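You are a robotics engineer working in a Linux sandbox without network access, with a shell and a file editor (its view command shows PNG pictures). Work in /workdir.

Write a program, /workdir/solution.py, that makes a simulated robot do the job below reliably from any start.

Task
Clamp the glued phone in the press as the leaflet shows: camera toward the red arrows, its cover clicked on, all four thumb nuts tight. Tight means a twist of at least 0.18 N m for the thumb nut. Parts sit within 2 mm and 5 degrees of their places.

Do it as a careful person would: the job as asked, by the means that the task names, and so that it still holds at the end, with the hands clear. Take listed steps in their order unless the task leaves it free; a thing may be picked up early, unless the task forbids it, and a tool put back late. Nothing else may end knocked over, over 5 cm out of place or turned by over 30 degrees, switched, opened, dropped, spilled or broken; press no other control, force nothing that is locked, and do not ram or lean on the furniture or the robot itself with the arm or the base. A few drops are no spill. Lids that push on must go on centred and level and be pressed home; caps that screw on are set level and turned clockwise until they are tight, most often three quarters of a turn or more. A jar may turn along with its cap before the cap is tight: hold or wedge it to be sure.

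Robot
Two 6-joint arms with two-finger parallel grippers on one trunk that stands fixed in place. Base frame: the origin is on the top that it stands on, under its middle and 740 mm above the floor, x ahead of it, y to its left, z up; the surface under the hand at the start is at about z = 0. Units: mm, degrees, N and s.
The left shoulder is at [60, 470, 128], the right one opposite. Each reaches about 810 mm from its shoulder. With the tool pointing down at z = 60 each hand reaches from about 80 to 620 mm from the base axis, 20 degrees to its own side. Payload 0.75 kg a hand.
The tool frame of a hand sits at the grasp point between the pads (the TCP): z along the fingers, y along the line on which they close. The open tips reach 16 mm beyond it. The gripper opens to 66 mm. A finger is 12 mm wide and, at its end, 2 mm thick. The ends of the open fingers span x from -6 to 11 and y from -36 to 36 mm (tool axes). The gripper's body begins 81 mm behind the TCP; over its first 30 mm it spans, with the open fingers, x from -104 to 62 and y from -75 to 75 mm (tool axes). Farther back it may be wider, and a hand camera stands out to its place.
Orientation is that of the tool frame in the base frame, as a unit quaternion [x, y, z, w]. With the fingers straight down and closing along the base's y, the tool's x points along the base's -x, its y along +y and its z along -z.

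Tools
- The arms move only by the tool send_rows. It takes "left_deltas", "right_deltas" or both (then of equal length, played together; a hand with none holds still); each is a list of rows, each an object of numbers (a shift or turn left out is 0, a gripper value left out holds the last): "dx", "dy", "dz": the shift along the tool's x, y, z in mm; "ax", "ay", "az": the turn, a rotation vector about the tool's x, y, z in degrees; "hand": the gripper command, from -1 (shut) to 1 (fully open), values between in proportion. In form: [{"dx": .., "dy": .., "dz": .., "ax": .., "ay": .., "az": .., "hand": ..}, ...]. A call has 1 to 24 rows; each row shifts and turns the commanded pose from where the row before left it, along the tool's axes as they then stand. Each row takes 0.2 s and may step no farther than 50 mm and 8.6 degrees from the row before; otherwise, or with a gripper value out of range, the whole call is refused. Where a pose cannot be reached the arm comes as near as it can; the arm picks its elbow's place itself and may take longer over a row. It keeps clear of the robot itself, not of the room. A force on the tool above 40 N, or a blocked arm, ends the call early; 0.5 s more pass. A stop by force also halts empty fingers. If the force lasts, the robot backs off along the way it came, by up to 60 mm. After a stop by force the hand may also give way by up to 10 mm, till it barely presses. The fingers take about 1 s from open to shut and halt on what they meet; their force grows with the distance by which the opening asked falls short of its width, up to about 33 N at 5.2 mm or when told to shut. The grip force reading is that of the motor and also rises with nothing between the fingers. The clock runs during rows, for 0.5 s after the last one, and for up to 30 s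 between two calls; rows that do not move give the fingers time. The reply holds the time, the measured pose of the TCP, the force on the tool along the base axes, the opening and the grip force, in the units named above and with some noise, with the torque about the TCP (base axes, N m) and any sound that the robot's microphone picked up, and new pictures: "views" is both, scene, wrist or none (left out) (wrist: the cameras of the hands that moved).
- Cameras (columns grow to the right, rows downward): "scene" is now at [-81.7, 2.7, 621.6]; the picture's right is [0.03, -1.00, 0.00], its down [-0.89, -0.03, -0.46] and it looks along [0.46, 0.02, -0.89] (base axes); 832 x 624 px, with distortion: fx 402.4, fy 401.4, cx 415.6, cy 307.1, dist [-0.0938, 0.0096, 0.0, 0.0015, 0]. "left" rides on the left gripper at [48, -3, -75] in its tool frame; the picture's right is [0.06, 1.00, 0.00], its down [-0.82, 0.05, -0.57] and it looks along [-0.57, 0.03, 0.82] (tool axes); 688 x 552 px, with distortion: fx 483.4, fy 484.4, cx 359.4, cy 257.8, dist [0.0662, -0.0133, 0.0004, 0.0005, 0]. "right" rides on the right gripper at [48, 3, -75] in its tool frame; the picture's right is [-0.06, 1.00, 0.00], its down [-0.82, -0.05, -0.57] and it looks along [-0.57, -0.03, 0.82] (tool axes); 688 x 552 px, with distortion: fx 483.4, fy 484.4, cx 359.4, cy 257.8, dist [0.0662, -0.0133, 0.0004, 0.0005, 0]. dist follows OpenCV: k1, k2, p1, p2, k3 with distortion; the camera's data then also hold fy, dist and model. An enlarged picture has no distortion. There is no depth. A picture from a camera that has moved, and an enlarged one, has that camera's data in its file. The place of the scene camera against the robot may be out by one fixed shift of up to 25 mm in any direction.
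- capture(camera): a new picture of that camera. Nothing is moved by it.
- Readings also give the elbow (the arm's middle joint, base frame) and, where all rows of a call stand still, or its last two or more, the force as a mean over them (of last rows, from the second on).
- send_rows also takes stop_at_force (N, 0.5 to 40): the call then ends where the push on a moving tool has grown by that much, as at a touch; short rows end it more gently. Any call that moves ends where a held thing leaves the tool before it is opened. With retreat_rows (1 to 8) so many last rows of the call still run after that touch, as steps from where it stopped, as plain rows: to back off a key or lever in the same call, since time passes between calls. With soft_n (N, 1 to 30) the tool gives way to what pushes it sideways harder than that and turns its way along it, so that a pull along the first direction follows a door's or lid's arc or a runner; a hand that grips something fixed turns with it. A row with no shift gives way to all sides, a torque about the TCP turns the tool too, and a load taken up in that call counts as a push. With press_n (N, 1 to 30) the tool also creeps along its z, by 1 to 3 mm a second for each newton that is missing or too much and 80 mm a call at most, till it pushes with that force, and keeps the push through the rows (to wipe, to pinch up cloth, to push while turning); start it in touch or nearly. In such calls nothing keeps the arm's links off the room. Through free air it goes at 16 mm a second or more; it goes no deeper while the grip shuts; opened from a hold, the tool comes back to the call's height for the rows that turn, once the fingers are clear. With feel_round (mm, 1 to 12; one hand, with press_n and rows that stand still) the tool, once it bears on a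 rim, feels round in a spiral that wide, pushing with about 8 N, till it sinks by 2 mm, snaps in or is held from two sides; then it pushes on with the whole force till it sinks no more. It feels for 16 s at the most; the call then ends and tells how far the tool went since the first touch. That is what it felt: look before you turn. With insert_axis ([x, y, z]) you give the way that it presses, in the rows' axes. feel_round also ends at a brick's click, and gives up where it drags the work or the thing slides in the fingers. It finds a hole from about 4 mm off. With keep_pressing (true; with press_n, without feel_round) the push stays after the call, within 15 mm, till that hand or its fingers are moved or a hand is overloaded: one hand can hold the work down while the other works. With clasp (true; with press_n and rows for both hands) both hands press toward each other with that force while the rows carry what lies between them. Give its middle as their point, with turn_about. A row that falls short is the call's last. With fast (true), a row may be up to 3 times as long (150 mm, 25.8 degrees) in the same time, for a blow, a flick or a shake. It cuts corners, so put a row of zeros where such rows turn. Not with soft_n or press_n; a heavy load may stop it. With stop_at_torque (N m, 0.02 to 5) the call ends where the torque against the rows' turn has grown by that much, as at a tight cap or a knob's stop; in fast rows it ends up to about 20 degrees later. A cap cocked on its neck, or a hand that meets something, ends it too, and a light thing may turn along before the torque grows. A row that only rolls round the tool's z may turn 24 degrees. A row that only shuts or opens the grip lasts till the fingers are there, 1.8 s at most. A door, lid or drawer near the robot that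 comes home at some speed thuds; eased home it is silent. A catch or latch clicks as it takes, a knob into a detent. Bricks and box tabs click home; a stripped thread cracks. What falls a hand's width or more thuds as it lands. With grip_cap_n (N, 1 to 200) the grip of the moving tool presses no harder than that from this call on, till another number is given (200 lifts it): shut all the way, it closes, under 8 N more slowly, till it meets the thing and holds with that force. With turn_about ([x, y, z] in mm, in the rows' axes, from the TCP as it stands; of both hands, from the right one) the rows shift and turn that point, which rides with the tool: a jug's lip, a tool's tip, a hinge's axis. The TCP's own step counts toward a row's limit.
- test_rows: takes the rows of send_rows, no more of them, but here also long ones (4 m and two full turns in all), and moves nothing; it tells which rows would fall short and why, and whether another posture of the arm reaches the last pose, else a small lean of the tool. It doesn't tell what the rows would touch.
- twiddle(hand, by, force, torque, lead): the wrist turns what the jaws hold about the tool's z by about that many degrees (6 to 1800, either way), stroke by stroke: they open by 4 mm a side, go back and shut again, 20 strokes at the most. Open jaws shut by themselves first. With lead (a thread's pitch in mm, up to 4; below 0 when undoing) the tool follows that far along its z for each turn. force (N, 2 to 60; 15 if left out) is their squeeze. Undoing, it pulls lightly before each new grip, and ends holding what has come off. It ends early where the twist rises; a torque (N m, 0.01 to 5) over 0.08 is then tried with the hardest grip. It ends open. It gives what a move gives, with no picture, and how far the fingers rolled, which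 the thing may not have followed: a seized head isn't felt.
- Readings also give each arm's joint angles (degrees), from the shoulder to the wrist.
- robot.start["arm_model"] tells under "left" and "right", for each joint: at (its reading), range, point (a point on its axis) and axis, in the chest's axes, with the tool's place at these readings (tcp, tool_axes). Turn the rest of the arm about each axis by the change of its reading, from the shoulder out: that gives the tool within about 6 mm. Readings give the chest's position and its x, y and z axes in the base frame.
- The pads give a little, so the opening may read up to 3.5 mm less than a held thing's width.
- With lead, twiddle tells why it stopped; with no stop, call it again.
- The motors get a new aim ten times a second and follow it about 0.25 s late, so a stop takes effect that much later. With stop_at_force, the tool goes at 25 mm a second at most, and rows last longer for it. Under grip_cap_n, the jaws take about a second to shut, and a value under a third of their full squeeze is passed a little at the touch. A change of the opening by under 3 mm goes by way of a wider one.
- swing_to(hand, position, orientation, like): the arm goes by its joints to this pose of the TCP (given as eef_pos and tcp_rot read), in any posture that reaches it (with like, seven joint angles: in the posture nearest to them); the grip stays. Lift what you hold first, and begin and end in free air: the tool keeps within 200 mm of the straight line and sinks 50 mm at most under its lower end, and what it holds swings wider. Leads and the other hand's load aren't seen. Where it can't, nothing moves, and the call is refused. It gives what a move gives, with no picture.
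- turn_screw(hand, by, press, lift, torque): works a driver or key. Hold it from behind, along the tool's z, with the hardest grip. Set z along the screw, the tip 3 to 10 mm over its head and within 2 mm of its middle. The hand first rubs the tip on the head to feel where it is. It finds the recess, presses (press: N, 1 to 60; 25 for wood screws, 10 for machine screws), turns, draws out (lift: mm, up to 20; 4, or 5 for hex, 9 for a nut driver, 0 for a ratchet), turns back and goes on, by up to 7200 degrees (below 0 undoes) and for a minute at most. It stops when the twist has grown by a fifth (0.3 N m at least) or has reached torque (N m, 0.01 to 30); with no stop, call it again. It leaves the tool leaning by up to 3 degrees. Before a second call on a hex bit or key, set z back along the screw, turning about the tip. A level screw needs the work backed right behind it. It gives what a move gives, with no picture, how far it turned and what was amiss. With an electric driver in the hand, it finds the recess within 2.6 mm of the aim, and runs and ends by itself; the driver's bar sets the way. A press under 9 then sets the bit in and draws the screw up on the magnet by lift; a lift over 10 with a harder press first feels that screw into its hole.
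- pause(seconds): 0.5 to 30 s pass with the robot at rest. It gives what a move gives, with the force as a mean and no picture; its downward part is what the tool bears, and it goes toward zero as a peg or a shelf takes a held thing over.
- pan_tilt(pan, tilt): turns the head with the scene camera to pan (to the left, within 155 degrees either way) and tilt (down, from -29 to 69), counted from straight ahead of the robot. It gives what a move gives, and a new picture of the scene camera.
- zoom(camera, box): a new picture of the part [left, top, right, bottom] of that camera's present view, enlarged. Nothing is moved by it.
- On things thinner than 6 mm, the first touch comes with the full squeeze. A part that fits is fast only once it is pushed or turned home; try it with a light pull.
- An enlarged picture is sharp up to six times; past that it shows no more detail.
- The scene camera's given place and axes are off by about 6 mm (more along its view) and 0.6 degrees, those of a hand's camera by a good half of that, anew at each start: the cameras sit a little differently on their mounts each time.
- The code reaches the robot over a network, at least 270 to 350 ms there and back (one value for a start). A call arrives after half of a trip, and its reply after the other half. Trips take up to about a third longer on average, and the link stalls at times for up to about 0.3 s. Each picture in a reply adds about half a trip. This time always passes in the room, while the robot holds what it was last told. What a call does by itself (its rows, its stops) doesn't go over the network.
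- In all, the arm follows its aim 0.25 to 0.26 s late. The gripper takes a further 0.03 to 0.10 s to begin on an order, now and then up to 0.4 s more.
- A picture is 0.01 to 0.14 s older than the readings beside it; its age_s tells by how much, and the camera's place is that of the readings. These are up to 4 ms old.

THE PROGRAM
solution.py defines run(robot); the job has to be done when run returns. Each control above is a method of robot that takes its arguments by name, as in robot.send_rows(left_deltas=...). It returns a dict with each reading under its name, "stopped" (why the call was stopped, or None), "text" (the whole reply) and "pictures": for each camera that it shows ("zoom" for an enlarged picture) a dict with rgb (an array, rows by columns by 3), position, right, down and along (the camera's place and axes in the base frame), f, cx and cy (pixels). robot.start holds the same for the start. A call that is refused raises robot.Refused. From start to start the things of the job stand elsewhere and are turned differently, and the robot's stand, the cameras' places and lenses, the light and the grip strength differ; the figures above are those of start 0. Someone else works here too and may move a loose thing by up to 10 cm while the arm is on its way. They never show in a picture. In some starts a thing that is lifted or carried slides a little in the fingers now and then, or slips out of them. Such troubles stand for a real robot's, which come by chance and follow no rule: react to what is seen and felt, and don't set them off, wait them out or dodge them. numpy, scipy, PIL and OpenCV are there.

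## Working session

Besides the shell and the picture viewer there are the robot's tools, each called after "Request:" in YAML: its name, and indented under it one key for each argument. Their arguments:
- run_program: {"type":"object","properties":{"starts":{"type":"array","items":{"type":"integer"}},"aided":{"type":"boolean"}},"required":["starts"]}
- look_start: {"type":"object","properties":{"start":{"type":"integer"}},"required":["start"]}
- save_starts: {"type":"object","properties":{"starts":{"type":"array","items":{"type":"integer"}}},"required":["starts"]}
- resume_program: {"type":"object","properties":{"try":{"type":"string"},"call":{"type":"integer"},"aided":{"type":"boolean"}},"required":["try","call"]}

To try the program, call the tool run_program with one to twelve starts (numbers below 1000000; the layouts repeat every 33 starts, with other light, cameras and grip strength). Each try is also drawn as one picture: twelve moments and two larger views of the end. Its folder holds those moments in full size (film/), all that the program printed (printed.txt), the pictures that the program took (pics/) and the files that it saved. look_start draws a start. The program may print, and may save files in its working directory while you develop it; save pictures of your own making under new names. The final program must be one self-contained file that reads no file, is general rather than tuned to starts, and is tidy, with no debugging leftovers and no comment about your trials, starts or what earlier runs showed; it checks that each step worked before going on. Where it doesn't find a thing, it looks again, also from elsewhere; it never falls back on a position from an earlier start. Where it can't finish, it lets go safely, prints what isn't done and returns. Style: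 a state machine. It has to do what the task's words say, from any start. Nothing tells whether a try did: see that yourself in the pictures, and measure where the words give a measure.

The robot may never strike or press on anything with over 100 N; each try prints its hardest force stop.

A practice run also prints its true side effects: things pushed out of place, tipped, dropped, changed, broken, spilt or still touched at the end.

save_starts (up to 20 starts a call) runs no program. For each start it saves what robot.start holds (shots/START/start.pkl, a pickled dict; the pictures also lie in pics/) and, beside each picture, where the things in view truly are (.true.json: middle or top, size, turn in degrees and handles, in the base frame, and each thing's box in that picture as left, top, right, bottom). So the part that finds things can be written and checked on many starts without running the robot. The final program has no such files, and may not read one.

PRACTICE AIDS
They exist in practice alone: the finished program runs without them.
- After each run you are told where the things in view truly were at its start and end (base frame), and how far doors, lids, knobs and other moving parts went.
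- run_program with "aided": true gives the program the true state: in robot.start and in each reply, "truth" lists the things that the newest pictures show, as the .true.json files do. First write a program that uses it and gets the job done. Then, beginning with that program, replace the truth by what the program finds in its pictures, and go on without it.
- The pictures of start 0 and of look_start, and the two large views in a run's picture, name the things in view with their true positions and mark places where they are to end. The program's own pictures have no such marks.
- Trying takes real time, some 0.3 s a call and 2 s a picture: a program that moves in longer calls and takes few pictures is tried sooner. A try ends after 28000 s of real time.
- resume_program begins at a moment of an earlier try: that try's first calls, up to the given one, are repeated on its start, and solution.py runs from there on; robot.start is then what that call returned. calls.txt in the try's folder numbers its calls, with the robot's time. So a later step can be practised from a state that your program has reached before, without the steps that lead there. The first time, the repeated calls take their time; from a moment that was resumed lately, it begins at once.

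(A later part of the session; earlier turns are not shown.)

```bash
cd /workdir && cat dev/src/50_calib.py dev/src/55_bench.py
```

```text
# ---------------------------------------------------------------------------
# Calibration: the press is the gauge for both arms and for the scene camera
# ---------------------------------------------------------------------------

# Views of the press: the hand's turn, its lean outward and sideways, and its height.
GAUGE_VIEWS = [(0, 5, 0, 160), (-35, 5, 22, 130), (-75, 15, -15, 170), (-115, 28, 5, 130), (-30, -12, -12, 130),
               (20, 20, -22, 140), (65, 12, 20, 130), (110, 28, -5, 160), (45, -5, 0, 200)]


class Calibration:
    """Finds the joints' offsets, the cameras' mounts and the press's pose from pictures of the press."""

    ARM_SPREAD = np.r_[[2.5] * 6, [2.5] * 3, [0.3] * 3, 3, 3, 1.5]
    PRESS_SPREAD = np.array([15, 15, 1.5])
    SIGHT_SPREAD = np.array([0.3, 0.3, 0.3, 0.1, 0.1, 0.1])

    def __init__(self, rig, press):
        self.rig, self.first_press, self.press = rig, press, press
        self.sightings = []
        self.values = np.zeros(3 + 2 * len(self.ARM_SPREAD))

    def adopt(self, values):
        self.press = nudged(self.first_press, np.r_[values[:2], 0, 0, 0, values[2]])
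        for arm, own in zip(self.rig.arms, values[3:].reshape(2, -1)):
            arm.offsets, arm.mount, arm.footing = own[:6], nudged(arm.given_mount, own[6:12]), shift(*own[12:])

    def equations(self, arm, angles, camera):
        """How far a sighting is from the model, 120 mm ahead of the camera, and how the values change that."""
        seen, eye = self.press @ camera @ shift(z=120), arm.tool_at(angles) @ arm.mount
        ahead = eye @ shift(z=120)
        tool, by_joints = arm.chain.rates(angles + arm.offsets, carry(arm.mount, [0, 0, 120]))
        by_press = np.zeros((6, 3))
        by_press[:2, :2], by_press[:, 2] = np.eye(2), turning(UP, seen[:3, 3] - self.press[:3, 3])
        by_mount = [np.r_[axis, 0, 0, 0] for axis in tool[:3, :3].T]
        by_mount += [turning(axis, ahead[:3, 3] - eye[:3, 3]) for axis in tool[:3, :3].T]
        by_arm = np.c_[by_joints, np.array(by_mount).T, np.eye(6)[:, :3]]
        rates = np.hstack([-by_press] + [by_arm * (other is arm) for other in self.rig.arms])
        return difference(seen, ahead) / self.SIGHT_SPREAD, rates / self.SIGHT_SPREAD[:, None]

    def solve(self):
        spread = np.r_[self.PRESS_SPREAD, self.ARM_SPREAD, self.ARM_SPREAD]
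        for softness in (100, 30, 10, 3, 3):
            misses, rates = map(np.concatenate, zip(*(self.equations(*entry) for entry in self.sightings)))
            weighted = rates.T / (1 + (misses / softness) ** 2)
            self.values += np.linalg.solve(weighted @ rates + np.diag(spread ** -2),
                                           weighted @ misses - self.values / spread ** 2)
            self.adopt(self.values)

    def gauge_pose(self, arm, yaw, outward, sideways, height):
        toward = self.press[:3, 3] - arm.shoulder
        bearing = np.degrees(np.arctan2(toward[1], toward[0]))
        attitude = turn(z=bearing) @ turn(x=sideways, y=-outward) @ turn(z=yaw) @ DOWN
        eye, sight = carry(attitude, arm.mount[:3, 3]), carry(attitude, [-0.42, 0, 0.91])
        distance = (PLATE_TOP - height - eye[2]) / sight[2]
        return shift(*(self.press[:3, 3] - sight * distance - eye)) @ attitude

    def sight(self, arm):
        """Add a picture of the press from where the arm stands."""
        view = arm.look()
        known = sum(entry[0] is arm for entry in self.sightings)
        doubt = (45, 20, 15, 10)[min(known, 3)]
        seen, share = fit(view, PRESS, self.press, [doubt] * 3 + [6] * 3, [arm.fingers], doubt, 8)
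        seen, share = fit(view, PRESS, seen, [10] * 3 + [4] * 3, [arm.fingers], slack=3)
        if share > 0.6:
            self.sightings.append((arm, arm.angles, inverse(seen) @ view.pose))
            self.solve()

    def calibrate(self, arm):
        for yaw, outward, sideways, height in GAUGE_VIEWS:
            poses = (self.gauge_pose(arm, yaw, outward + more, sideways, height) for more in (0, 6, 12, 18))
            pose = next((pose for pose in poses if arm.workable(arm.angles_for(pose))), None)
            if pose is not None:
                arm.go(pose, opening=FULL_OPENING)
                self.sight(arm)
        if sum(entry[0] is arm for entry in self.sightings) < 5:
            raise Setback(f"the {arm.side} camera did not make out the press often enough")
# ---------------------------------------------------------------------------
# The bench: what lies where, as the scene camera sees it
# ---------------------------------------------------------------------------

CELL = 2.0
MAP_CORNER = np.array([-120.0, -620.0])
MAP_CELLS = (390, 620)
MAP_POINTS = np.moveaxis(np.indices(MAP_CELLS), 0, -1) * CELL + MAP_CORNER
SURVEY_HEIGHT = 10.0
CLUTTER_HEIGHT = 28.0


def cells_of(points):
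    cells = np.round((np.asarray(points)[..., :2] - MAP_CORNER) / CELL).astype(int)
    cells = np.clip(cells, 0, np.array(MAP_CELLS) - 1)
    return cells[..., 0], cells[..., 1]


def widened(image, by):
    size = 2 * int(round(by / CELL)) + 1
    return cv2.dilate(image, cv2.getStructuringElement(cv2.MORPH_ELLIPSE, (size, size)))


def footprint(points, margin=0):
    """The cells of the map that lie under these points' hull."""
    mask = np.zeros(MAP_CELLS, np.uint8)
    corners = np.round((np.asarray(points)[:, 1::-1] - MAP_CORNER[::-1]) / CELL * 16).astype(np.int32)
    cv2.fillConvexPoly(mask, cv2.convexHull(corners), 1, shift=4)
    return widened(mask, margin) > 0


def top_view(view, height):
    """The picture as a map of the level at this height."""
    return view.sample(view.pixels(np.dstack([MAP_POINTS, np.full(MAP_CELLS, float(height))])))


def stencil(outline, yaw, radius, hole=None):
    """A filter that gives a map's mean within this outline, less its hole, turned by yaw."""
    half, fine = int(radius / CELL) + 1, 4
    image = np.zeros(((2 * half + 1) * fine,) * 2, np.float32)
    for points, value in [(part, 1) for part in outline] + ([] if hole is None else [(hole, 0)]):
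        cells = (carry(turn(z=yaw), points)[:, 1::-1] / CELL + half + 0.5) * fine - 0.5
        cv2.fillConvexPoly(image, cv2.convexHull(cells.round().astype(np.int32)), value)
    image = cv2.resize(image, (2 * half + 1,) * 2, interpolation=cv2.INTER_AREA)
    return image / image.sum()


def find_press(view):
    """The press's rough pose in a scene picture: a pale plate on a dark mat, its red marks ahead."""
    top = top_view(view, PLATE_TOP)
    pale = np.log(top.min(-1) + 20)
    pale = np.minimum(pale, np.percentile(pale, 90))
    red = np.clip(top @ RED / (top.max(-1) + 20), 0, 0.4).astype(np.float32)
    plate, marks = PRESS[0].points, [body.points for body in PRESS if body.tint is RED]
    best, pose = -np.inf, None
    for yaw in range(0, 360, 10):
        inner, outer = stencil([plate], yaw, 124), stencil([box(-93, 93, -79, 79, 0, 0)], yaw, 124, plate)
        score = cv2.filter2D(pale, -1, inner - outer) + 2 * cv2.filter2D(red, -1, stencil(marks, yaw, 124) - inner)
        if score.max() > best:
            best = score.max()
            pose = shift(*MAP_POINTS[np.unravel_index(np.argmax(score), MAP_CELLS)], PLATE_TOP) @ turn(z=yaw)
    return pose


def levelled(pose):
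    return shift(*pose[:3, 3]) @ turn(z=heading(pose))


def attitudes(kind, yaw, uneven):
    """The ways in which a part may lie, the likeliest first: how it is turned and how high it is raised."""
    ways = [(turn(z=yaw), raised) for raised in sorted({kind.riser, 0}, reverse=True)]
    if kind.round:
        for slope, count in [(22, 6), (45, 6)] * uneven + [(90, 9)]:
            ways += [(turn(z=bearing) @ turn(y=slope), 0)
                     for bearing in np.arange(count) * (180 if slope == 90 else 360) / count]
    elif uneven:
        ways += [(turn(z=yaw) @ turn(x, y), 0) for x, y in ((10, 0), (-10, 0), (0, 5), (0, -5))]
    return ways


class Bench:
    """The press with what is seated in it, the loose parts, and the heights of all that a hand could meet."""

    def __init__(self, rig, press):
        self.rig, self.press = rig, press
        self.seated = []
        view = rig.look()
        plate = view.sample(view.pixels(carry(press, circle(30, 0)))[None])[0]
        self.white = np.median(plate, 0) / np.median(plate, 0).mean()
        self.mat = fit(view, MAT, press @ shift(24, 0, MAT_TOP - PLATE_TOP), [20, 20, 0, 0, 0, 2], search=40, slack=5)[0]
        self.survey(view)

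    def colours(self, rgb):
        return np.moveaxis(cv2.cvtColor((rgb / self.white).astype(np.float32), cv2.COLOR_RGB2HSV), -1, 0)

    def like(self, kind, hsv):
        hue, play, least, most = kind.colour
        alike = (np.abs(wrapped(hsv[0] - hue)) <= play) & (hsv[1] >= least) & (hsv[1] <= most)
        return alike & (hsv[2] > (0.85 if play == 180 else 0.3) * self.table_brightness)

    def shadow(self, points, margin):
        """The cells that these points' hull covers in the survey."""
        eye = self.rig.scene.pose[:3, 3]
        return footprint(eye + (points - eye) * ((SURVEY_HEIGHT - eye[2]) / (points[:, 2:] - eye[2])), margin)

    def contents(self, press=None):
        """The seated parts, as (shape, pose)."""
        return [(kind.shape, (self.press if press is None else press) @ pose) for kind, pose in self.seated]

    def survey(self, view):
        self.hsv = hue, saturation, value = self.colours(cv2.GaussianBlur(top_view(view, SURVEY_HEIGHT), (0, 0), 0.6))
        table = (np.abs(hue - 156) < 14) & (saturation > 0.22) & (saturation < 0.56)
        self.table_brightness = np.median(value[table])
        on_mat = footprint(carry(self.mat, MAT[0].points))
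        mat = widened(on_mat.astype(np.uint8), 8) & (saturation < 0.42) & (value < 0.9 * self.table_brightness)
        self.clutter = cv2.morphologyEx((~table & (mat == 0)).astype(np.uint8), cv2.MORPH_OPEN, np.ones((3, 3))) > 0

        self.ground = np.where(on_mat, MAT_TOP, 0).astype(np.float32)
        self.known = np.zeros(MAP_CELLS, bool)
        small = [carry(self.mat, peg) for peg in PEGS]
        for shape, pose in [(PRESS, self.press)] + self.contents():
            for body in shape:
                points = carry(pose, body.points)
                self.known |= self.shadow(points, 3) & (body is not PRESS[0])
                self.clutter &= ~self.shadow(points, 6)
                if body.planes is not None and (body is PRESS[0] or shape is not PRESS):
                    self.ground = np.maximum(self.ground, footprint(points) * np.float32(points[:, 2].max()))
                elif body.planes is not None:
                    small.append(points)
        self.fixed = self.ground
        for points in small:
            self.fixed = np.maximum(self.fixed, footprint(points, 2) * np.float32(points[:, 2].max()))
        self.tall = self.furniture()
        self.known |= self.tall > 0
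        self.clutter &= self.tall == 0

    def furniture(self):
        """The heights of the robot's post and feet and of the leaflet."""
        posts = [((0, 0), 55, 45), ((0, 0), 36, 700)]
        posts += [(arm.shoulder[:2], radius, height) for arm in self.rig.arms for radius, height in ((112, 22), (72, 170))]
        tall = np.max([(np.linalg.norm(MAP_POINTS - middle, axis=-1) < radius) * height
                       for middle, radius, height in posts], 0).astype(np.float32)
        beyond = carry(inverse(self.mat), np.dstack([MAP_POINTS, np.zeros(MAP_CELLS)]))[..., 0] > 150
        paper = cv2.morphologyEx((self.like(COVER, self.hsv) & beyond).astype(np.uint8), cv2.MORPH_OPEN, np.ones((3, 3)))
        blobs = [cv2.convexHull(blob) for blob in cv2.findContours(paper, cv2.RETR_EXTERNAL, cv2.CHAIN_APPROX_NONE)[0]]
        blobs = [cv2.approxPolyDP(blob, 3, True)[:, 0] for blob in blobs if cv2.contourArea(blob) * CELL ** 2 > 20000]
        for blob in blobs:
            corners = blob[:, ::-1] * CELL + MAP_CORNER
            sides = [side for side in zip(corners, np.roll(corners, 1, 0)) if np.linalg.norm(side[0] - side[1]) > 150]
            if sides:
                ends = sorted(min(sides, key=lambda side: side[0][0] + side[1][0]), key=lambda end: end[1])
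                along = (ends[1] - ends[0]) / np.linalg.norm(ends[1] - ends[0])
                behind, aside = np.moveaxis((MAP_POINTS - ends[0]) @ [[along[1], along[0]], [-along[0], along[1]]], -1, 0)
                under = (behind > -2) & (aside > -8) & (aside < np.linalg.norm(ends[1] - ends[0]) + 4)
                tall = np.maximum(tall, under * (5 + np.maximum(behind, 0) / np.tan(np.radians(LEAFLET_LEAN))))
        return tall.astype(np.float32)

    def obstacles(self, without=None):
        """The heights of all low things, but for the one whose corners are given."""
        clutter = self.clutter if without is None else self.clutter & ~self.shadow(without, 6)
        return np.maximum(np.maximum(self.fixed, self.tall), clutter * (self.ground + CLUTTER_HEIGHT))

    def candidates(self, kind):
        """Rough poses of what looks like a loose part of this kind, the likeliest first."""
        alike = (self.like(kind, self.hsv) & ~self.known).astype(np.float32)
        radius = np.hypot(kind.length, kind.width) / 2 + 20

        def grown(by):
            return circle(kind.width / 2 + by, 0) if kind.round else oblong(kind.length + 2 * by, kind.width + 2 * by, 1, 0)

        yaws = [0] if kind.round else range(0, 180, 6)
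        scores = []
        for yaw in yaws:
            if kind is PHONE:
                inner, outer = stencil([grown(1)], yaw, radius, grown(-4)), stencil([grown(-7)], yaw, radius)
            else:
                inner, outer = stencil([grown(0)], yaw, radius), stencil([grown(14)], yaw, radius, grown(8))
            scores.append(cv2.filter2D(alike, -1, inner - outer))
        score, found = np.max(scores, 0), []
        while score.max() > 0.22 and len(found) < 8:
            cell = np.unravel_index(np.argmax(score), MAP_CELLS)
            found.append(shift(*MAP_POINTS[cell], SURVEY_HEIGHT) @ turn(z=yaws[np.argmax([s[cell] for s in scores])]))
            score[footprint(carry(found[-1], grown(0.3 * kind.width + 5)))] = 0
        return found

    def resting(self, kind, pose, raised=0):
        """The pose, slid along the scene camera's line of sight till the part rests on the ground."""
        sight = pose[:3, 3] - self.rig.scene.pose[:3, 3]
        for _ in range(2):
            points = carry(pose, kind.corners)
            floors = self.ground[cells_of(points)]
            lowest = np.argmin(points[:, 2])
            floor = floors[lowest] if 3 < tilt(pose) < 80 else np.percentile(floors, 60)
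            pose = shift(*((floor + raised - points[lowest, 2]) * sight / sight[2])) @ pose
        return pose

    def examine(self, kind, rough):
        """The exact pose of a loose part near this rough one, from an enlarged picture; None if it is none."""
        half = np.array([kind.length, kind.width]) / 2 + (22 if kind.round else 12)
        view = self.rig.look(carry(rough, box(-half[0], half[0], -half[1], half[1], -10, 20)))
        blockers = [(PRESS, self.press)] + self.contents() if np.linalg.norm((rough - self.press)[:2, 3]) < 200 else []
        uneven = bool(np.ptp(self.obstacles(carry(rough, kind.corners))[footprint(carry(rough, kind.corners), 6)]) > 1)
        best, best_share = None, 0.6
        for attitude, raised in attitudes(kind, heading(rough), uneven):
            pose = shift(*rough[:3, 3]) @ attitude
            if pose[:3, 2] @ (view.pose[:3, 3] - pose[:3, 3]) < 0:
                pose = pose @ turn(y=180)
            free = 8 if tilt(pose) > 1 or (uneven and not raised) else 0
            turns = [free, free, 8]
            pose, share = fit(view, kind.shape, self.resting(kind, pose, raised), [8, 8, 0, *turns], blockers, 9, 3)
            pose = self.resting(kind, self.right_way_round(view, kind, pose), raised)
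            pose, share = fit(view, kind.shape, pose, [2, 2, 0.5, *turns], blockers, slack=1)
            if share > best_share + 0.02 and self.coloured(view, kind, pose):
                best, best_share = pose, share
            if best_share > 0.87:
                break
        return None if best is None else self.tidied(kind, best)

    def coloured(self, view, kind, pose):
        """Whether the picture shows the part's own colour where it should."""
        face = kind.corners * ([0.975, 0.95, 0] if kind is PHONE else [0.8, 0.8, 0]) + [0, 0, kind.top]
        spots = face * [0.6, 0.6, 0] if kind.round and tilt(pose) > 60 else face
        return self.like(kind, self.colours(view.sample(view.pixels(carry(pose, spots))[None]))).mean() > 0.4

    @staticmethod
    def right_way_round(view, kind, pose):
        if kind.token is None:
            return pose
        spot, sense = kind.token

        def showing(way):
            return sense * view.sample(view.pixels(carry(way, circle(2.5, 0) + spot))[None]).mean()

        return max(pose, pose @ turn(z=180), key=showing)

    def tidied(self, kind, pose):
        """The pose with its top up, set level if it nearly is; a round part's x runs down its slope."""
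        if pose[2, 2] < 0:
            pose = pose @ turn(y=180)
        if tilt(pose) < (2.5 if kind.round else 0.8):
            return levelled(pose)
        if kind.round:
            return shift(*pose[:3, 3]) @ turn(z=np.degrees(np.arctan2(pose[1, 2], pose[0, 2]))) @ turn(y=tilt(pose))
        return pose
```

```bash
cd /workdir && cat dev/core.py dev/wrap.py dev/xs.py dev/build.py tmp/t9.py tmp/t10.py; cat dev/x2.py
```

```text
import glob,pickle,json,sys,os,time
_src=sorted(glob.glob('/workdir/dev/src/*.py'))
for _f in _src: exec(compile(open(_f).read(),_f,'exec'))
np.set_printoptions(precision=2,suppress=True,floatmode='fixed',linewidth=200)
class Still:
    class Refused(Exception): pass
    def __init__(s,n): s.start=pickle.load(open(f'/workdir/shots/{n}/start.pkl','rb'))
def truth(n): return json.load(open(f'/workdir/shots/{n}/pics/000_scene.true.json'))['things']
def calls(run):
    """recorded calls of a run: list of (n,name,kw,reply); pictures get 'file'"""
    f=open(f'{run}/calls.pkl','rb'); out=[]
    try:
        while True: out.append(pickle.load(f))
    except Exception: pass
    files=sorted(glob.glob(f'{run}/pics/*.png'),key=lambda p:int(os.path.basename(p).split('_')[0]))
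    for n,name,kw,r in out:
        if isinstance(r,dict):
            for c,p in r.get('pictures',{}).items():
                g=next((x for x in files if x.endswith(f'_{c}.png')),None); p['file']=g
                if g: files.remove(g)
    return out
def load(r):
    return dict(r,pictures={c:dict(p,rgb=cv2.imread(p['file'])[...,::-1]) for c,p in r.get('pictures',{}).items()})
class End(BaseException): pass
class Replay:
    class Refused(Exception): pass
    def __init__(s,run,stop=10**9): s.C=calls(run); s.start=load(s.C[0][3]); s.i=1; s.stop=stop
    def __getattr__(s,name):
        def call(**kw):
            if s.i>=len(s.C) or s.C[s.i][0]>s.stop: raise End()
            n,nm,k,r=s.C[s.i]; s.i+=1; s.n=n
            if nm!=name: print('replay differs at',n,nm,name); raise End()
            if isinstance(r,str): raise s.Refused(r)
            return load(r)
        return call
def montage(ims,cols,w,path):
    ims=[cv2.imread(i) if isinstance(i,str) else i for i in ims]; h=int(w*.76)
    ims=[cv2.resize(i,(w,h),interpolation=cv2.INTER_AREA) for i in ims]
    while len(ims)%cols: ims.append(ims[0]*0)
    cv2.imwrite(path,np.vstack([np.hstack(ims[i:i+cols]) for i in range(0,len(ims),cols)]),[1,88])
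def tiles(run):
    c=pickle.load(open(f'{run}/cal.pkl','rb')); C=calls(run); k=max(i for i,e in enumerate(C) if e[1]=='capture' and e[2]['camera']=='scene')
    return c,View(load(C[k][3])['pictures']['scene'],c['scene']),[View(load(e[3])['pictures']['zoom'],c['scene']) for e in C[k+1:] if e[1]=='zoom' and e[2]['camera']=='scene']
def ortho(views,x0,x1,y0,y1,z,res):
    g=np.dstack([*np.meshgrid(np.arange(x1,x0,-res),np.arange(y1,y0,-res),indexing='ij')]); g=np.dstack([g,np.full(g.shape[:2],z)])
    im=np.zeros(g.shape,np.float32)
    for v in views:
        u=v.pixels(g); m=v.inside(u,2); im[m]=v.sample(u)[m]
    return np.ascontiguousarray(im[...,::-1]).astype(np.uint8)
def M(cal): return np.array([cal.equations(*e)[0] for e in cal.sightings])*cal.SIGHT_SPREAD
def views(run):
    out=[]
    for t,d,a,b in pickle.load(open(f'{run}/views.pkl','rb')):
        v=View.__new__(View); v.__dict__.update(d); v.blurs={}; v.rgb=v.rgb.astype(np.float32); out.append((t,v,a,b))
    return out
def bgr(v,label=''):
    im=np.ascontiguousarray(v.rgb[...,::-1]).astype(np.uint8); cv2.putText(im,label,(4,20),0,.7,(0,255,255),2); return im
_w=open('/workdir/dev/wrap.py').read(); exec(_w[_w.index('def overlay'):_w.index('_fit = fit')])
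KINDS={'green press pad':GREEN_PAD,'glued phone':PHONE,'white phone cover':COVER,'orange press pad':ORANGE_PAD,'press bar':BAR,'stop sleeve':SLEEVE,'buffer ring':RING,'thumb nut':NUT}
def tpose(t):
    k=KINDS[t['name']]; return k,shift(*t['centre'])@turn(z=0 if k.round else t['yaw']+(0 if k is BAR else 90))
def modelfit(make,g,obs,rounds=4,prior=1.0):
    """obs: [view,pose,spread,blockers]; make(g)->shape. Fits the numbers in g."""
    keys=list(g); g0=dict(g)
    for it in range(rounds):
        H=np.eye(len(keys))/prior**2; b=np.array([(g0[k]-g[k])/prior**2 for k in keys]); S=make(g); Sk=[make({**g,k:g[k]+.05}) for k in keys]; sh=[]
        for o in obs:
            v,P,sp,bl=o; P,s=fit(v,S,P,sp,bl,slack=1.2 if it<2 else .5); o[1]=P; sh.append(s); R=[];Jg=[];Jp=[]
            for i,body in enumerate(S):
                if not body.edged: continue
                oth=[Body(x.points,edged=False) for x in S if x is not body and x.planes is not None]
                ol=Outline(v,[body]+oth,P,bl)
                if len(ol.points)<3: continue
                d,st=ol.nearest_edges(v,max(3,(1.0 if it<2 else .4)*v.pixels_per_mm(P[:3,3]))); ok=st>8
                if not ok.any(): continue
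                def sup(bd,Pp):
                    u=v.pixels(carry(Pp,bd.points)); return (ol.normals@u.T).max(1)
                s0=sup(body,P); R.append(d[ok]); Jg.append(np.array([(sup(x[i],P)-s0)/.05 for x in Sk]).T[ok]); Jp.append(np.array([(sup(body,nudged(P,e*.05))-s0)/.05 for e in np.eye(6)]).T[ok])
            if not R: continue
            r,Jg,Jp=np.concatenate(R),np.vstack(Jg),np.vstack(Jp); w=1/(1+(r/(2 if it<2 else 1))**2)
            Hp=Jp.T@(Jp*w[:,None])+np.diag((np.array(sp)+1e-3)**-2.); Hx=Jg.T@(Jp*w[:,None])
            H+=Jg.T@(Jg*w[:,None])-Hx@np.linalg.solve(Hp,Hx.T); b+=Jg.T@(w*r)-Hx@np.linalg.solve(Hp,Jp.T@(w*r))
        for k,a in zip(keys,np.linalg.solve(H,b)): g[k]+=a
    print({k:round(float(a),2) for k,a in g.items()},'share',np.round(np.percentile(sh,[0,50,100]),2),len(obs))
    return g
def truetiles(st,run='runs/009_start%d'):
    c,s,T=tiles(run%st); ph=[t for t in truth(st%33) if t['name']=='glued phone'][0]['centre']
    P=shift(310,ph[1]-142,16); W=P@inverse(c['press'])
    for v in [s]+T: v.pose=W@v.pose
    return P,s,T
class TileRig(Rig):
    """scene camera emulated from stored tiles"""
    def __init__(s,st,run='runs/009_start%d'):
        Rig.__init__(s,Still(st%33)); s.P,s.scene,s.T=truetiles(st,run)
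    def look(s,points=None):
        if points is None: return s.scene
        l,t,r,b=s.scene.box_round(points); k=832/(r-l); mid=points.mean(0)
        v=View(dict(rgb=np.zeros((624,832,3)),f=s.scene.focal[0]*k,cx=0,cy=0),s.scene.pose); v.centre=np.array([416,312])-v.pixels(mid)
        d=np.dstack([(np.moveaxis(np.indices((624,832)),0,-1)[...,::-1]-v.centre)/v.focal,np.ones((624,832))]); X=carry(v.pose,d*500); best=np.full((624,832),9.)
        for w in [s.scene]+s.T:
            if w is not s.scene and np.abs(w.pixels(mid)-[416,312]).max()>1100: continue
            u=w.pixels(X); m=np.abs((u-[416,312])/[414,310]).max(-1); m=np.where(m<1,m,10) if w is not s.scene else m*0+5
            k=m<best; v.rgb[k]=w.sample(u)[k]; best[k]=m[k]
        return v


# ======== dev only ========
import pickle, os, sys, time, traceback, builtins
np.set_printoptions(precision=2, suppress=True, floatmode='fixed', linewidth=200)
class Dev:
    n = 0; t = 0.0; out = None; rec = None; truth = None; k = 0; dir = '.'
def log(*a):
    builtins.print(f'[{Dev.n} {Dev.t:.0f}s]', *a, file=Dev.out or sys.stdout, flush=True)
class Recorder:
    def __init__(s, robot):
        s._r = robot; s.start = robot.start; s.Refused = robot.Refused
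        s._keep('start', {}, robot.start)
    def _keep(s, name, kw, r):
        if Dev.rec is None: return
        q = dict(r) if isinstance(r, dict) else r
        if isinstance(r, dict) and r.get('pictures'):
            q['pictures'] = {c: {k: v for k, v in p.items() if k != 'rgb'} for c, p in r['pictures'].items()}
        pickle.dump((Dev.n, name, kw, q), Dev.rec); Dev.rec.flush()
    def __getattr__(s, name):
        f = getattr(s._r, name)
        def call(**kw):
            try: r = f(**kw)
            except s.Refused as e:
                log('REFUSED', name, e); s._keep(name, kw, 'refused: ' + str(e)); raise
            Dev.n += 1; Dev.t = r.get('time_s', Dev.t)
            if r.get('truth'): Dev.truth = r['truth']
            if r.get('stopped'): log('STOPPED', name, r['stopped'])
            for line in r.get('text', '').split('\n'):
                if any(w in line for w in ('sound', 'heard', 'click', 'thud', 'crack')): log('SOUND', line)
            s._keep(name, kw, r)
            return r
        return call
def overlay(view, shape, pose, blockers=(), guess=None, label=''):
    im = np.ascontiguousarray(view.rgb[..., ::-1]).astype(np.uint8)
    o = Outline(view, shape, pose, blockers)
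    if guess is not None:
        for u in Outline(view, shape, guess, blockers, 12).pixels: cv2.circle(im, tuple(int(x * 16) for x in u), 12, (255, 128, 0), -1, cv2.LINE_AA, 4)
    if len(o.pixels):
        d, g = o.nearest_edges(view, 3)
        for u, a, b in zip(o.pixels, d, g):
            cv2.circle(im, tuple(int(x * 16) for x in u), 14, (0, 255, 0) if abs(a) < 1.2 and b > 8 else (255, 0, 255), -1, cv2.LINE_AA, 4)
    cv2.putText(im, label, (4, 16), 0, .55, (0, 255, 255), 1, cv2.LINE_AA)
    return im
_fit = fit
def fit(view, shape, guess, spread, blockers=(), *a, **k):
    pose, share = _fit(view, shape, guess, spread, blockers, *a, **k)
    if Dev.dir:
        Dev.k += 1; who = sys._getframe(1).f_code.co_name
        os.makedirs(Dev.dir + '/dbg', exist_ok=True)
        cv2.imwrite(f'{Dev.dir}/dbg/{Dev.n:04d}_{Dev.k}_{who}.jpg', overlay(view, shape, pose, blockers, guess, f'{Dev.n} {who} {share:.2f} d={difference(pose, guess)}'), [1, 80])
    return pose, share
_run = run
def run(robot):
    Dev.out = open('log.txt', 'w'); Dev.rec = open('calls.pkl', 'wb')
    t = time.process_time()
    try: _run(Recorder(robot))
    except Exception:
        log(traceback.format_exc()); builtins.print(traceback.format_exc()[-600:])
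    log('cpu', round(time.process_time() - t))
def M(cal): return np.array([cal.equations(*e)[0] for e in cal.sightings])*cal.SIGHT_SPREAD
def park(arm): arm.go(shift(320,arm.sign*310,230)@DOWN)
def setup(robot):
    rig=Rig(robot)
    for a in rig.arms:
        a.go(shift(320,a.sign*300,230)@DOWN); a.swing(shift(320,a.sign*310,230)@DOWN)
    rig.aim_head(0,62)
    P=find_press(rig.scene)
    P,sh=fit(rig.scene,PRESS,P,[10,10,10,1,1,5],search=8,slack=6)
    z=rig.look(carry(P,box(-90,90,-75,75,0,50)))
    seen,sh=fit(z,PRESS,P,[10,10,10,1,1,2],slack=3)
    log('scene press',seen[:3,3],rotation_vector(seen),sh)
    eye=z.pose[:3,3]; p=seen[:3,3]; p=(p+eye+(p-eye)*(eye[2]-16)/(eye[2]-p[2]))/2
    cal=Calibration(rig,shift(p[0],p[1],16)@turn(z=heading(seen)))
    for a in rig.arms:
        cal.calibrate(a); park(a)
    log('press',cal.press[:3,3],heading(cal.press),len(cal.sightings),'rms',np.sqrt((M(cal)**2).mean(0)))
    for own in cal.values[3:].reshape(2,-1): log(own)
    rig.scene.pose=cal.press@inverse(seen)@rig.scene.pose
    log('scene moved',difference(rig.scene.pose,z.pose))
    return rig,cal
#!/usr/bin/env python3
# build.py final | dev | <experiment.py>
import glob,sys,os
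what=sys.argv[1]
text='\n\n'.join(open(f).read() for f in sorted(glob.glob('/workdir/dev/src/*.py'))).replace('Rotation\n\n\n#','Rotation\n\n#')
if what not in('final','dev'): text+='\n\n'+open(what).read()
if what!='final':
    text+=open('/workdir/dev/wrap.py').read()
    if os.path.exists('/workdir/dev/hooks.py'): text+=open('/workdir/dev/hooks.py').read()
compile(text,'solution.py','exec')
open('/workdir/solution.py','w').write(text); print(len(text.split('\n')),'lines')
exec(open('/workdir/dev/core.py').read())
run=sys.argv[1]; ims=[]
for st in map(int,sys.argv[2:]):
    rig=TileRig(st,run); t0=time.time(); b=Bench(rig,rig.P); T=truth(st%33); line=f'{st} survey {time.time()-t0:.1f}s mat {difference(b.mat,rig.P@shift(24,0,-10))[[0,1,5]]}'
    for name,k in KINDS.items():
        C=b.candidates(k); res=[b.examine(k,c) for c in C[:6]]; got=[r for r in res if r is not None]
        want=4 if k.round else 2 if k is BAR else 1
        line+=f'\n   {k.name} {"".join("-x"[r is not None] for r in res)}' if len(got)!=want or any(r is None for r in res[:want]) else ''
        for t in T:
            if t['name']!=name or not got: continue
            G=tpose(t)[1]; r=min(got,key=lambda r:np.linalg.norm(r[:3,3]-G[:3,3])); e=r[:3,3]-G[:3,3]; dy=0 if k.round else wrapped(heading(r)-heading(G),360 if k.token else 180)
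            if np.abs(e).max()>1.6 or abs(tilt(r)-t['tilt'])>2.6 or abs(dy)>1.2: line+=f'\n   {k.name} at {G[:3,3]} err {e} tilt {tilt(r):.0f}/{t["tilt"]} yaw {dy:.1f}'
    print(line,flush=True)
    h=np.clip(b.obstacles()*4,0,255).astype(np.uint8)[::-1,::-1]; ims.append(cv2.applyColorMap(h,cv2.COLORMAP_VIRIDIS))
montage(ims,min(len(ims),4),460,'tmp/a.jpg')
exec(open('/workdir/dev/core.py').read())
import cProfile
rig=TileRig(0); b=Bench(rig,rig.P); print(difference(b.mat,rig.P@shift(24,0,-10)))
ims=[]
def go():
  for k in (SLEEVE,NUT):
    for c in b.candidates(k):
        V=[]; lk=TileRig.look
        rig.look=lambda p: (V.append(lk(rig,p)),V[-1])[1]
        r=b.examine(k,c); ims.append(overlay(V[0],k.shape,c if r is None else r,label=f'{k.name} {c[:2,3]} {r is not None}')[112:512,150:680])
cProfile.run('go()','tmp/prof')
import pstats; pstats.Stats('tmp/prof').sort_stats('tottime').print_stats(8)
montage(ims,5,360,'tmp/a.jpg')
def park(arm): arm.go(shift(320,arm.sign*310,230)@DOWN)
def setup(robot):
    rig=Rig(robot)
    for a in rig.arms:
        a.go(shift(320,a.sign*300,230)@DOWN); a.swing(shift(320,a.sign*310,230)@DOWN)
    rig.aim_head(0,62)
    P=find_press(rig.scene)
    P,sh=fit(rig.scene,PRESS,P,[10,10,10,1,1,5],search=8,slack=6)
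    z=rig.look(carry(P,box(-90,90,-75,75,0,50)))
    seen,sh=fit(z,PRESS,P,[10,10,10,1,1,2],slack=3)
    log('scene press',seen[:3,3],rotation_vector(seen),sh)
    eye=z.pose[:3,3]; p=seen[:3,3]; p=(p+eye+(p-eye)*(eye[2]-16)/(eye[2]-p[2]))/2
    cal=Calibration(rig,shift(p[0],p[1],16)@turn(z=heading(seen)))
    for a in rig.arms:
        cal.calibrate(a); park(a)
    log('press',cal.press[:3,3],heading(cal.press),len(cal.sightings),'rms',np.sqrt((M(cal)**2).mean(0)))
    for own in cal.values[3:].reshape(2,-1): log(own)
    rig.scene.pose=cal.press@inverse(seen)@rig.scene.pose
    log('scene moved',difference(rig.scene.pose,z.pose))
    return rig,cal
def aimcam(arm,p,bearing,lean,dist):
    att=turn(z=bearing)@turn(y=-lean)@DOWN
    eye,sight=carry(att,arm.mount[:3,3]),carry(att,arm.mount[:3,2])
    return shift(*(np.array(p)-sight*dist-eye))@att
def run(robot):
    rig,cal=setup(robot); L,R=rig.arms
    pickle.dump(dict(scene=rig.scene.pose,press=cal.press,values=cal.values),open('cal.pkl','wb'))
    T=robot.start['truth']; T=T['things'] if isinstance(T,dict) else T
    pos=lambda n:[np.array(t['centre']) for t in T if t['name']==n]
    V=[]
    def shot(arm,p,bearing,lean,dist,tag,half):
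        g=aimcam(arm,p,bearing,lean,dist)
        g=shift(z=max(0,75-g[2,3]))@g
        if not arm.workable(arm.angles_for(g)): log('skip',tag,bearing); return
        t=arm.tool; arm.go(shift(z=max(0,130-t[2,3]))@t,shift(z=130-g[2,3])@g,g)
        for pts in (None,p+box(-half,half,-half,half,0,0)):
            v=arm.look(pts); v.rgb=v.rgb.astype(np.uint8); V.append((tag,v,arm.tool,arm.opening))
    ph,cv,gp=pos('glued phone')[0],pos('white phone cover')[0],pos('green press pad')[0]
    shot(L,ph+[50,0,4],0,-25,150,'phone+',14); shot(L,ph+[-55,22,4],0,25,150,'phone-',14); shot(L,ph+[0,28,4],-90,30,150,'phoneside',14)
    shot(L,gp+[0,28,0],-90,35,170,'greenside',30); shot(L,cv+[0,26,0],-90,35,170,'coverside',30); shot(L,cv+[-55,0,0],0,35,170,'coverend',30); shot(L,cv+[48,15,0],0,-20,150,'lens',14)
    L.go(shift(z=100)@L.tool); park(L)
    bar=pos('press bar')[0]
    shot(R,bar+[0,-48,0],0,-15,150,'bar',16); shot(R,bar+[0,0,0],0,25,170,'bar2',40)
    for n in('thumb nut','buffer ring','stop sleeve'):
        p=min(pos(n),key=lambda p:np.hypot(p[0]-250,p[1]+200))
        shot(R,p,60,-25,150,n,16); shot(R,p,60,25,150,n,16)
    shot(R,cal.press[:3,3]+[-85,-160,-8],60,30,170,'peg',20)
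    shot(R,cal.press[:3,3]+[-35,-48,40],60,30,170,'stud',16)
    R.go(shift(z=100)@R.tool)
    for yaw,lean in((0,60),(90,0),(-90,0)):
        g=shift(330,-150,200)@turn(z=yaw)@turn(y=-lean)@DOWN if lean else shift(330,-150,200)@turn(z=90)@turn(y=-60)@turn(z=yaw)@DOWN
        if R.workable(R.angles_for(g)):
            R.go(g); v=rig.look(carry(R.tool,box(-110,70,-80,80,-200,20))); v.rgb=v.rgb.astype(np.uint8); V.append(('hand',v,R.tool,R.opening))
    pickle.dump([(t,v.__dict__,a,b) for t,v,a,b in V],open('views.pkl','wb'))
```

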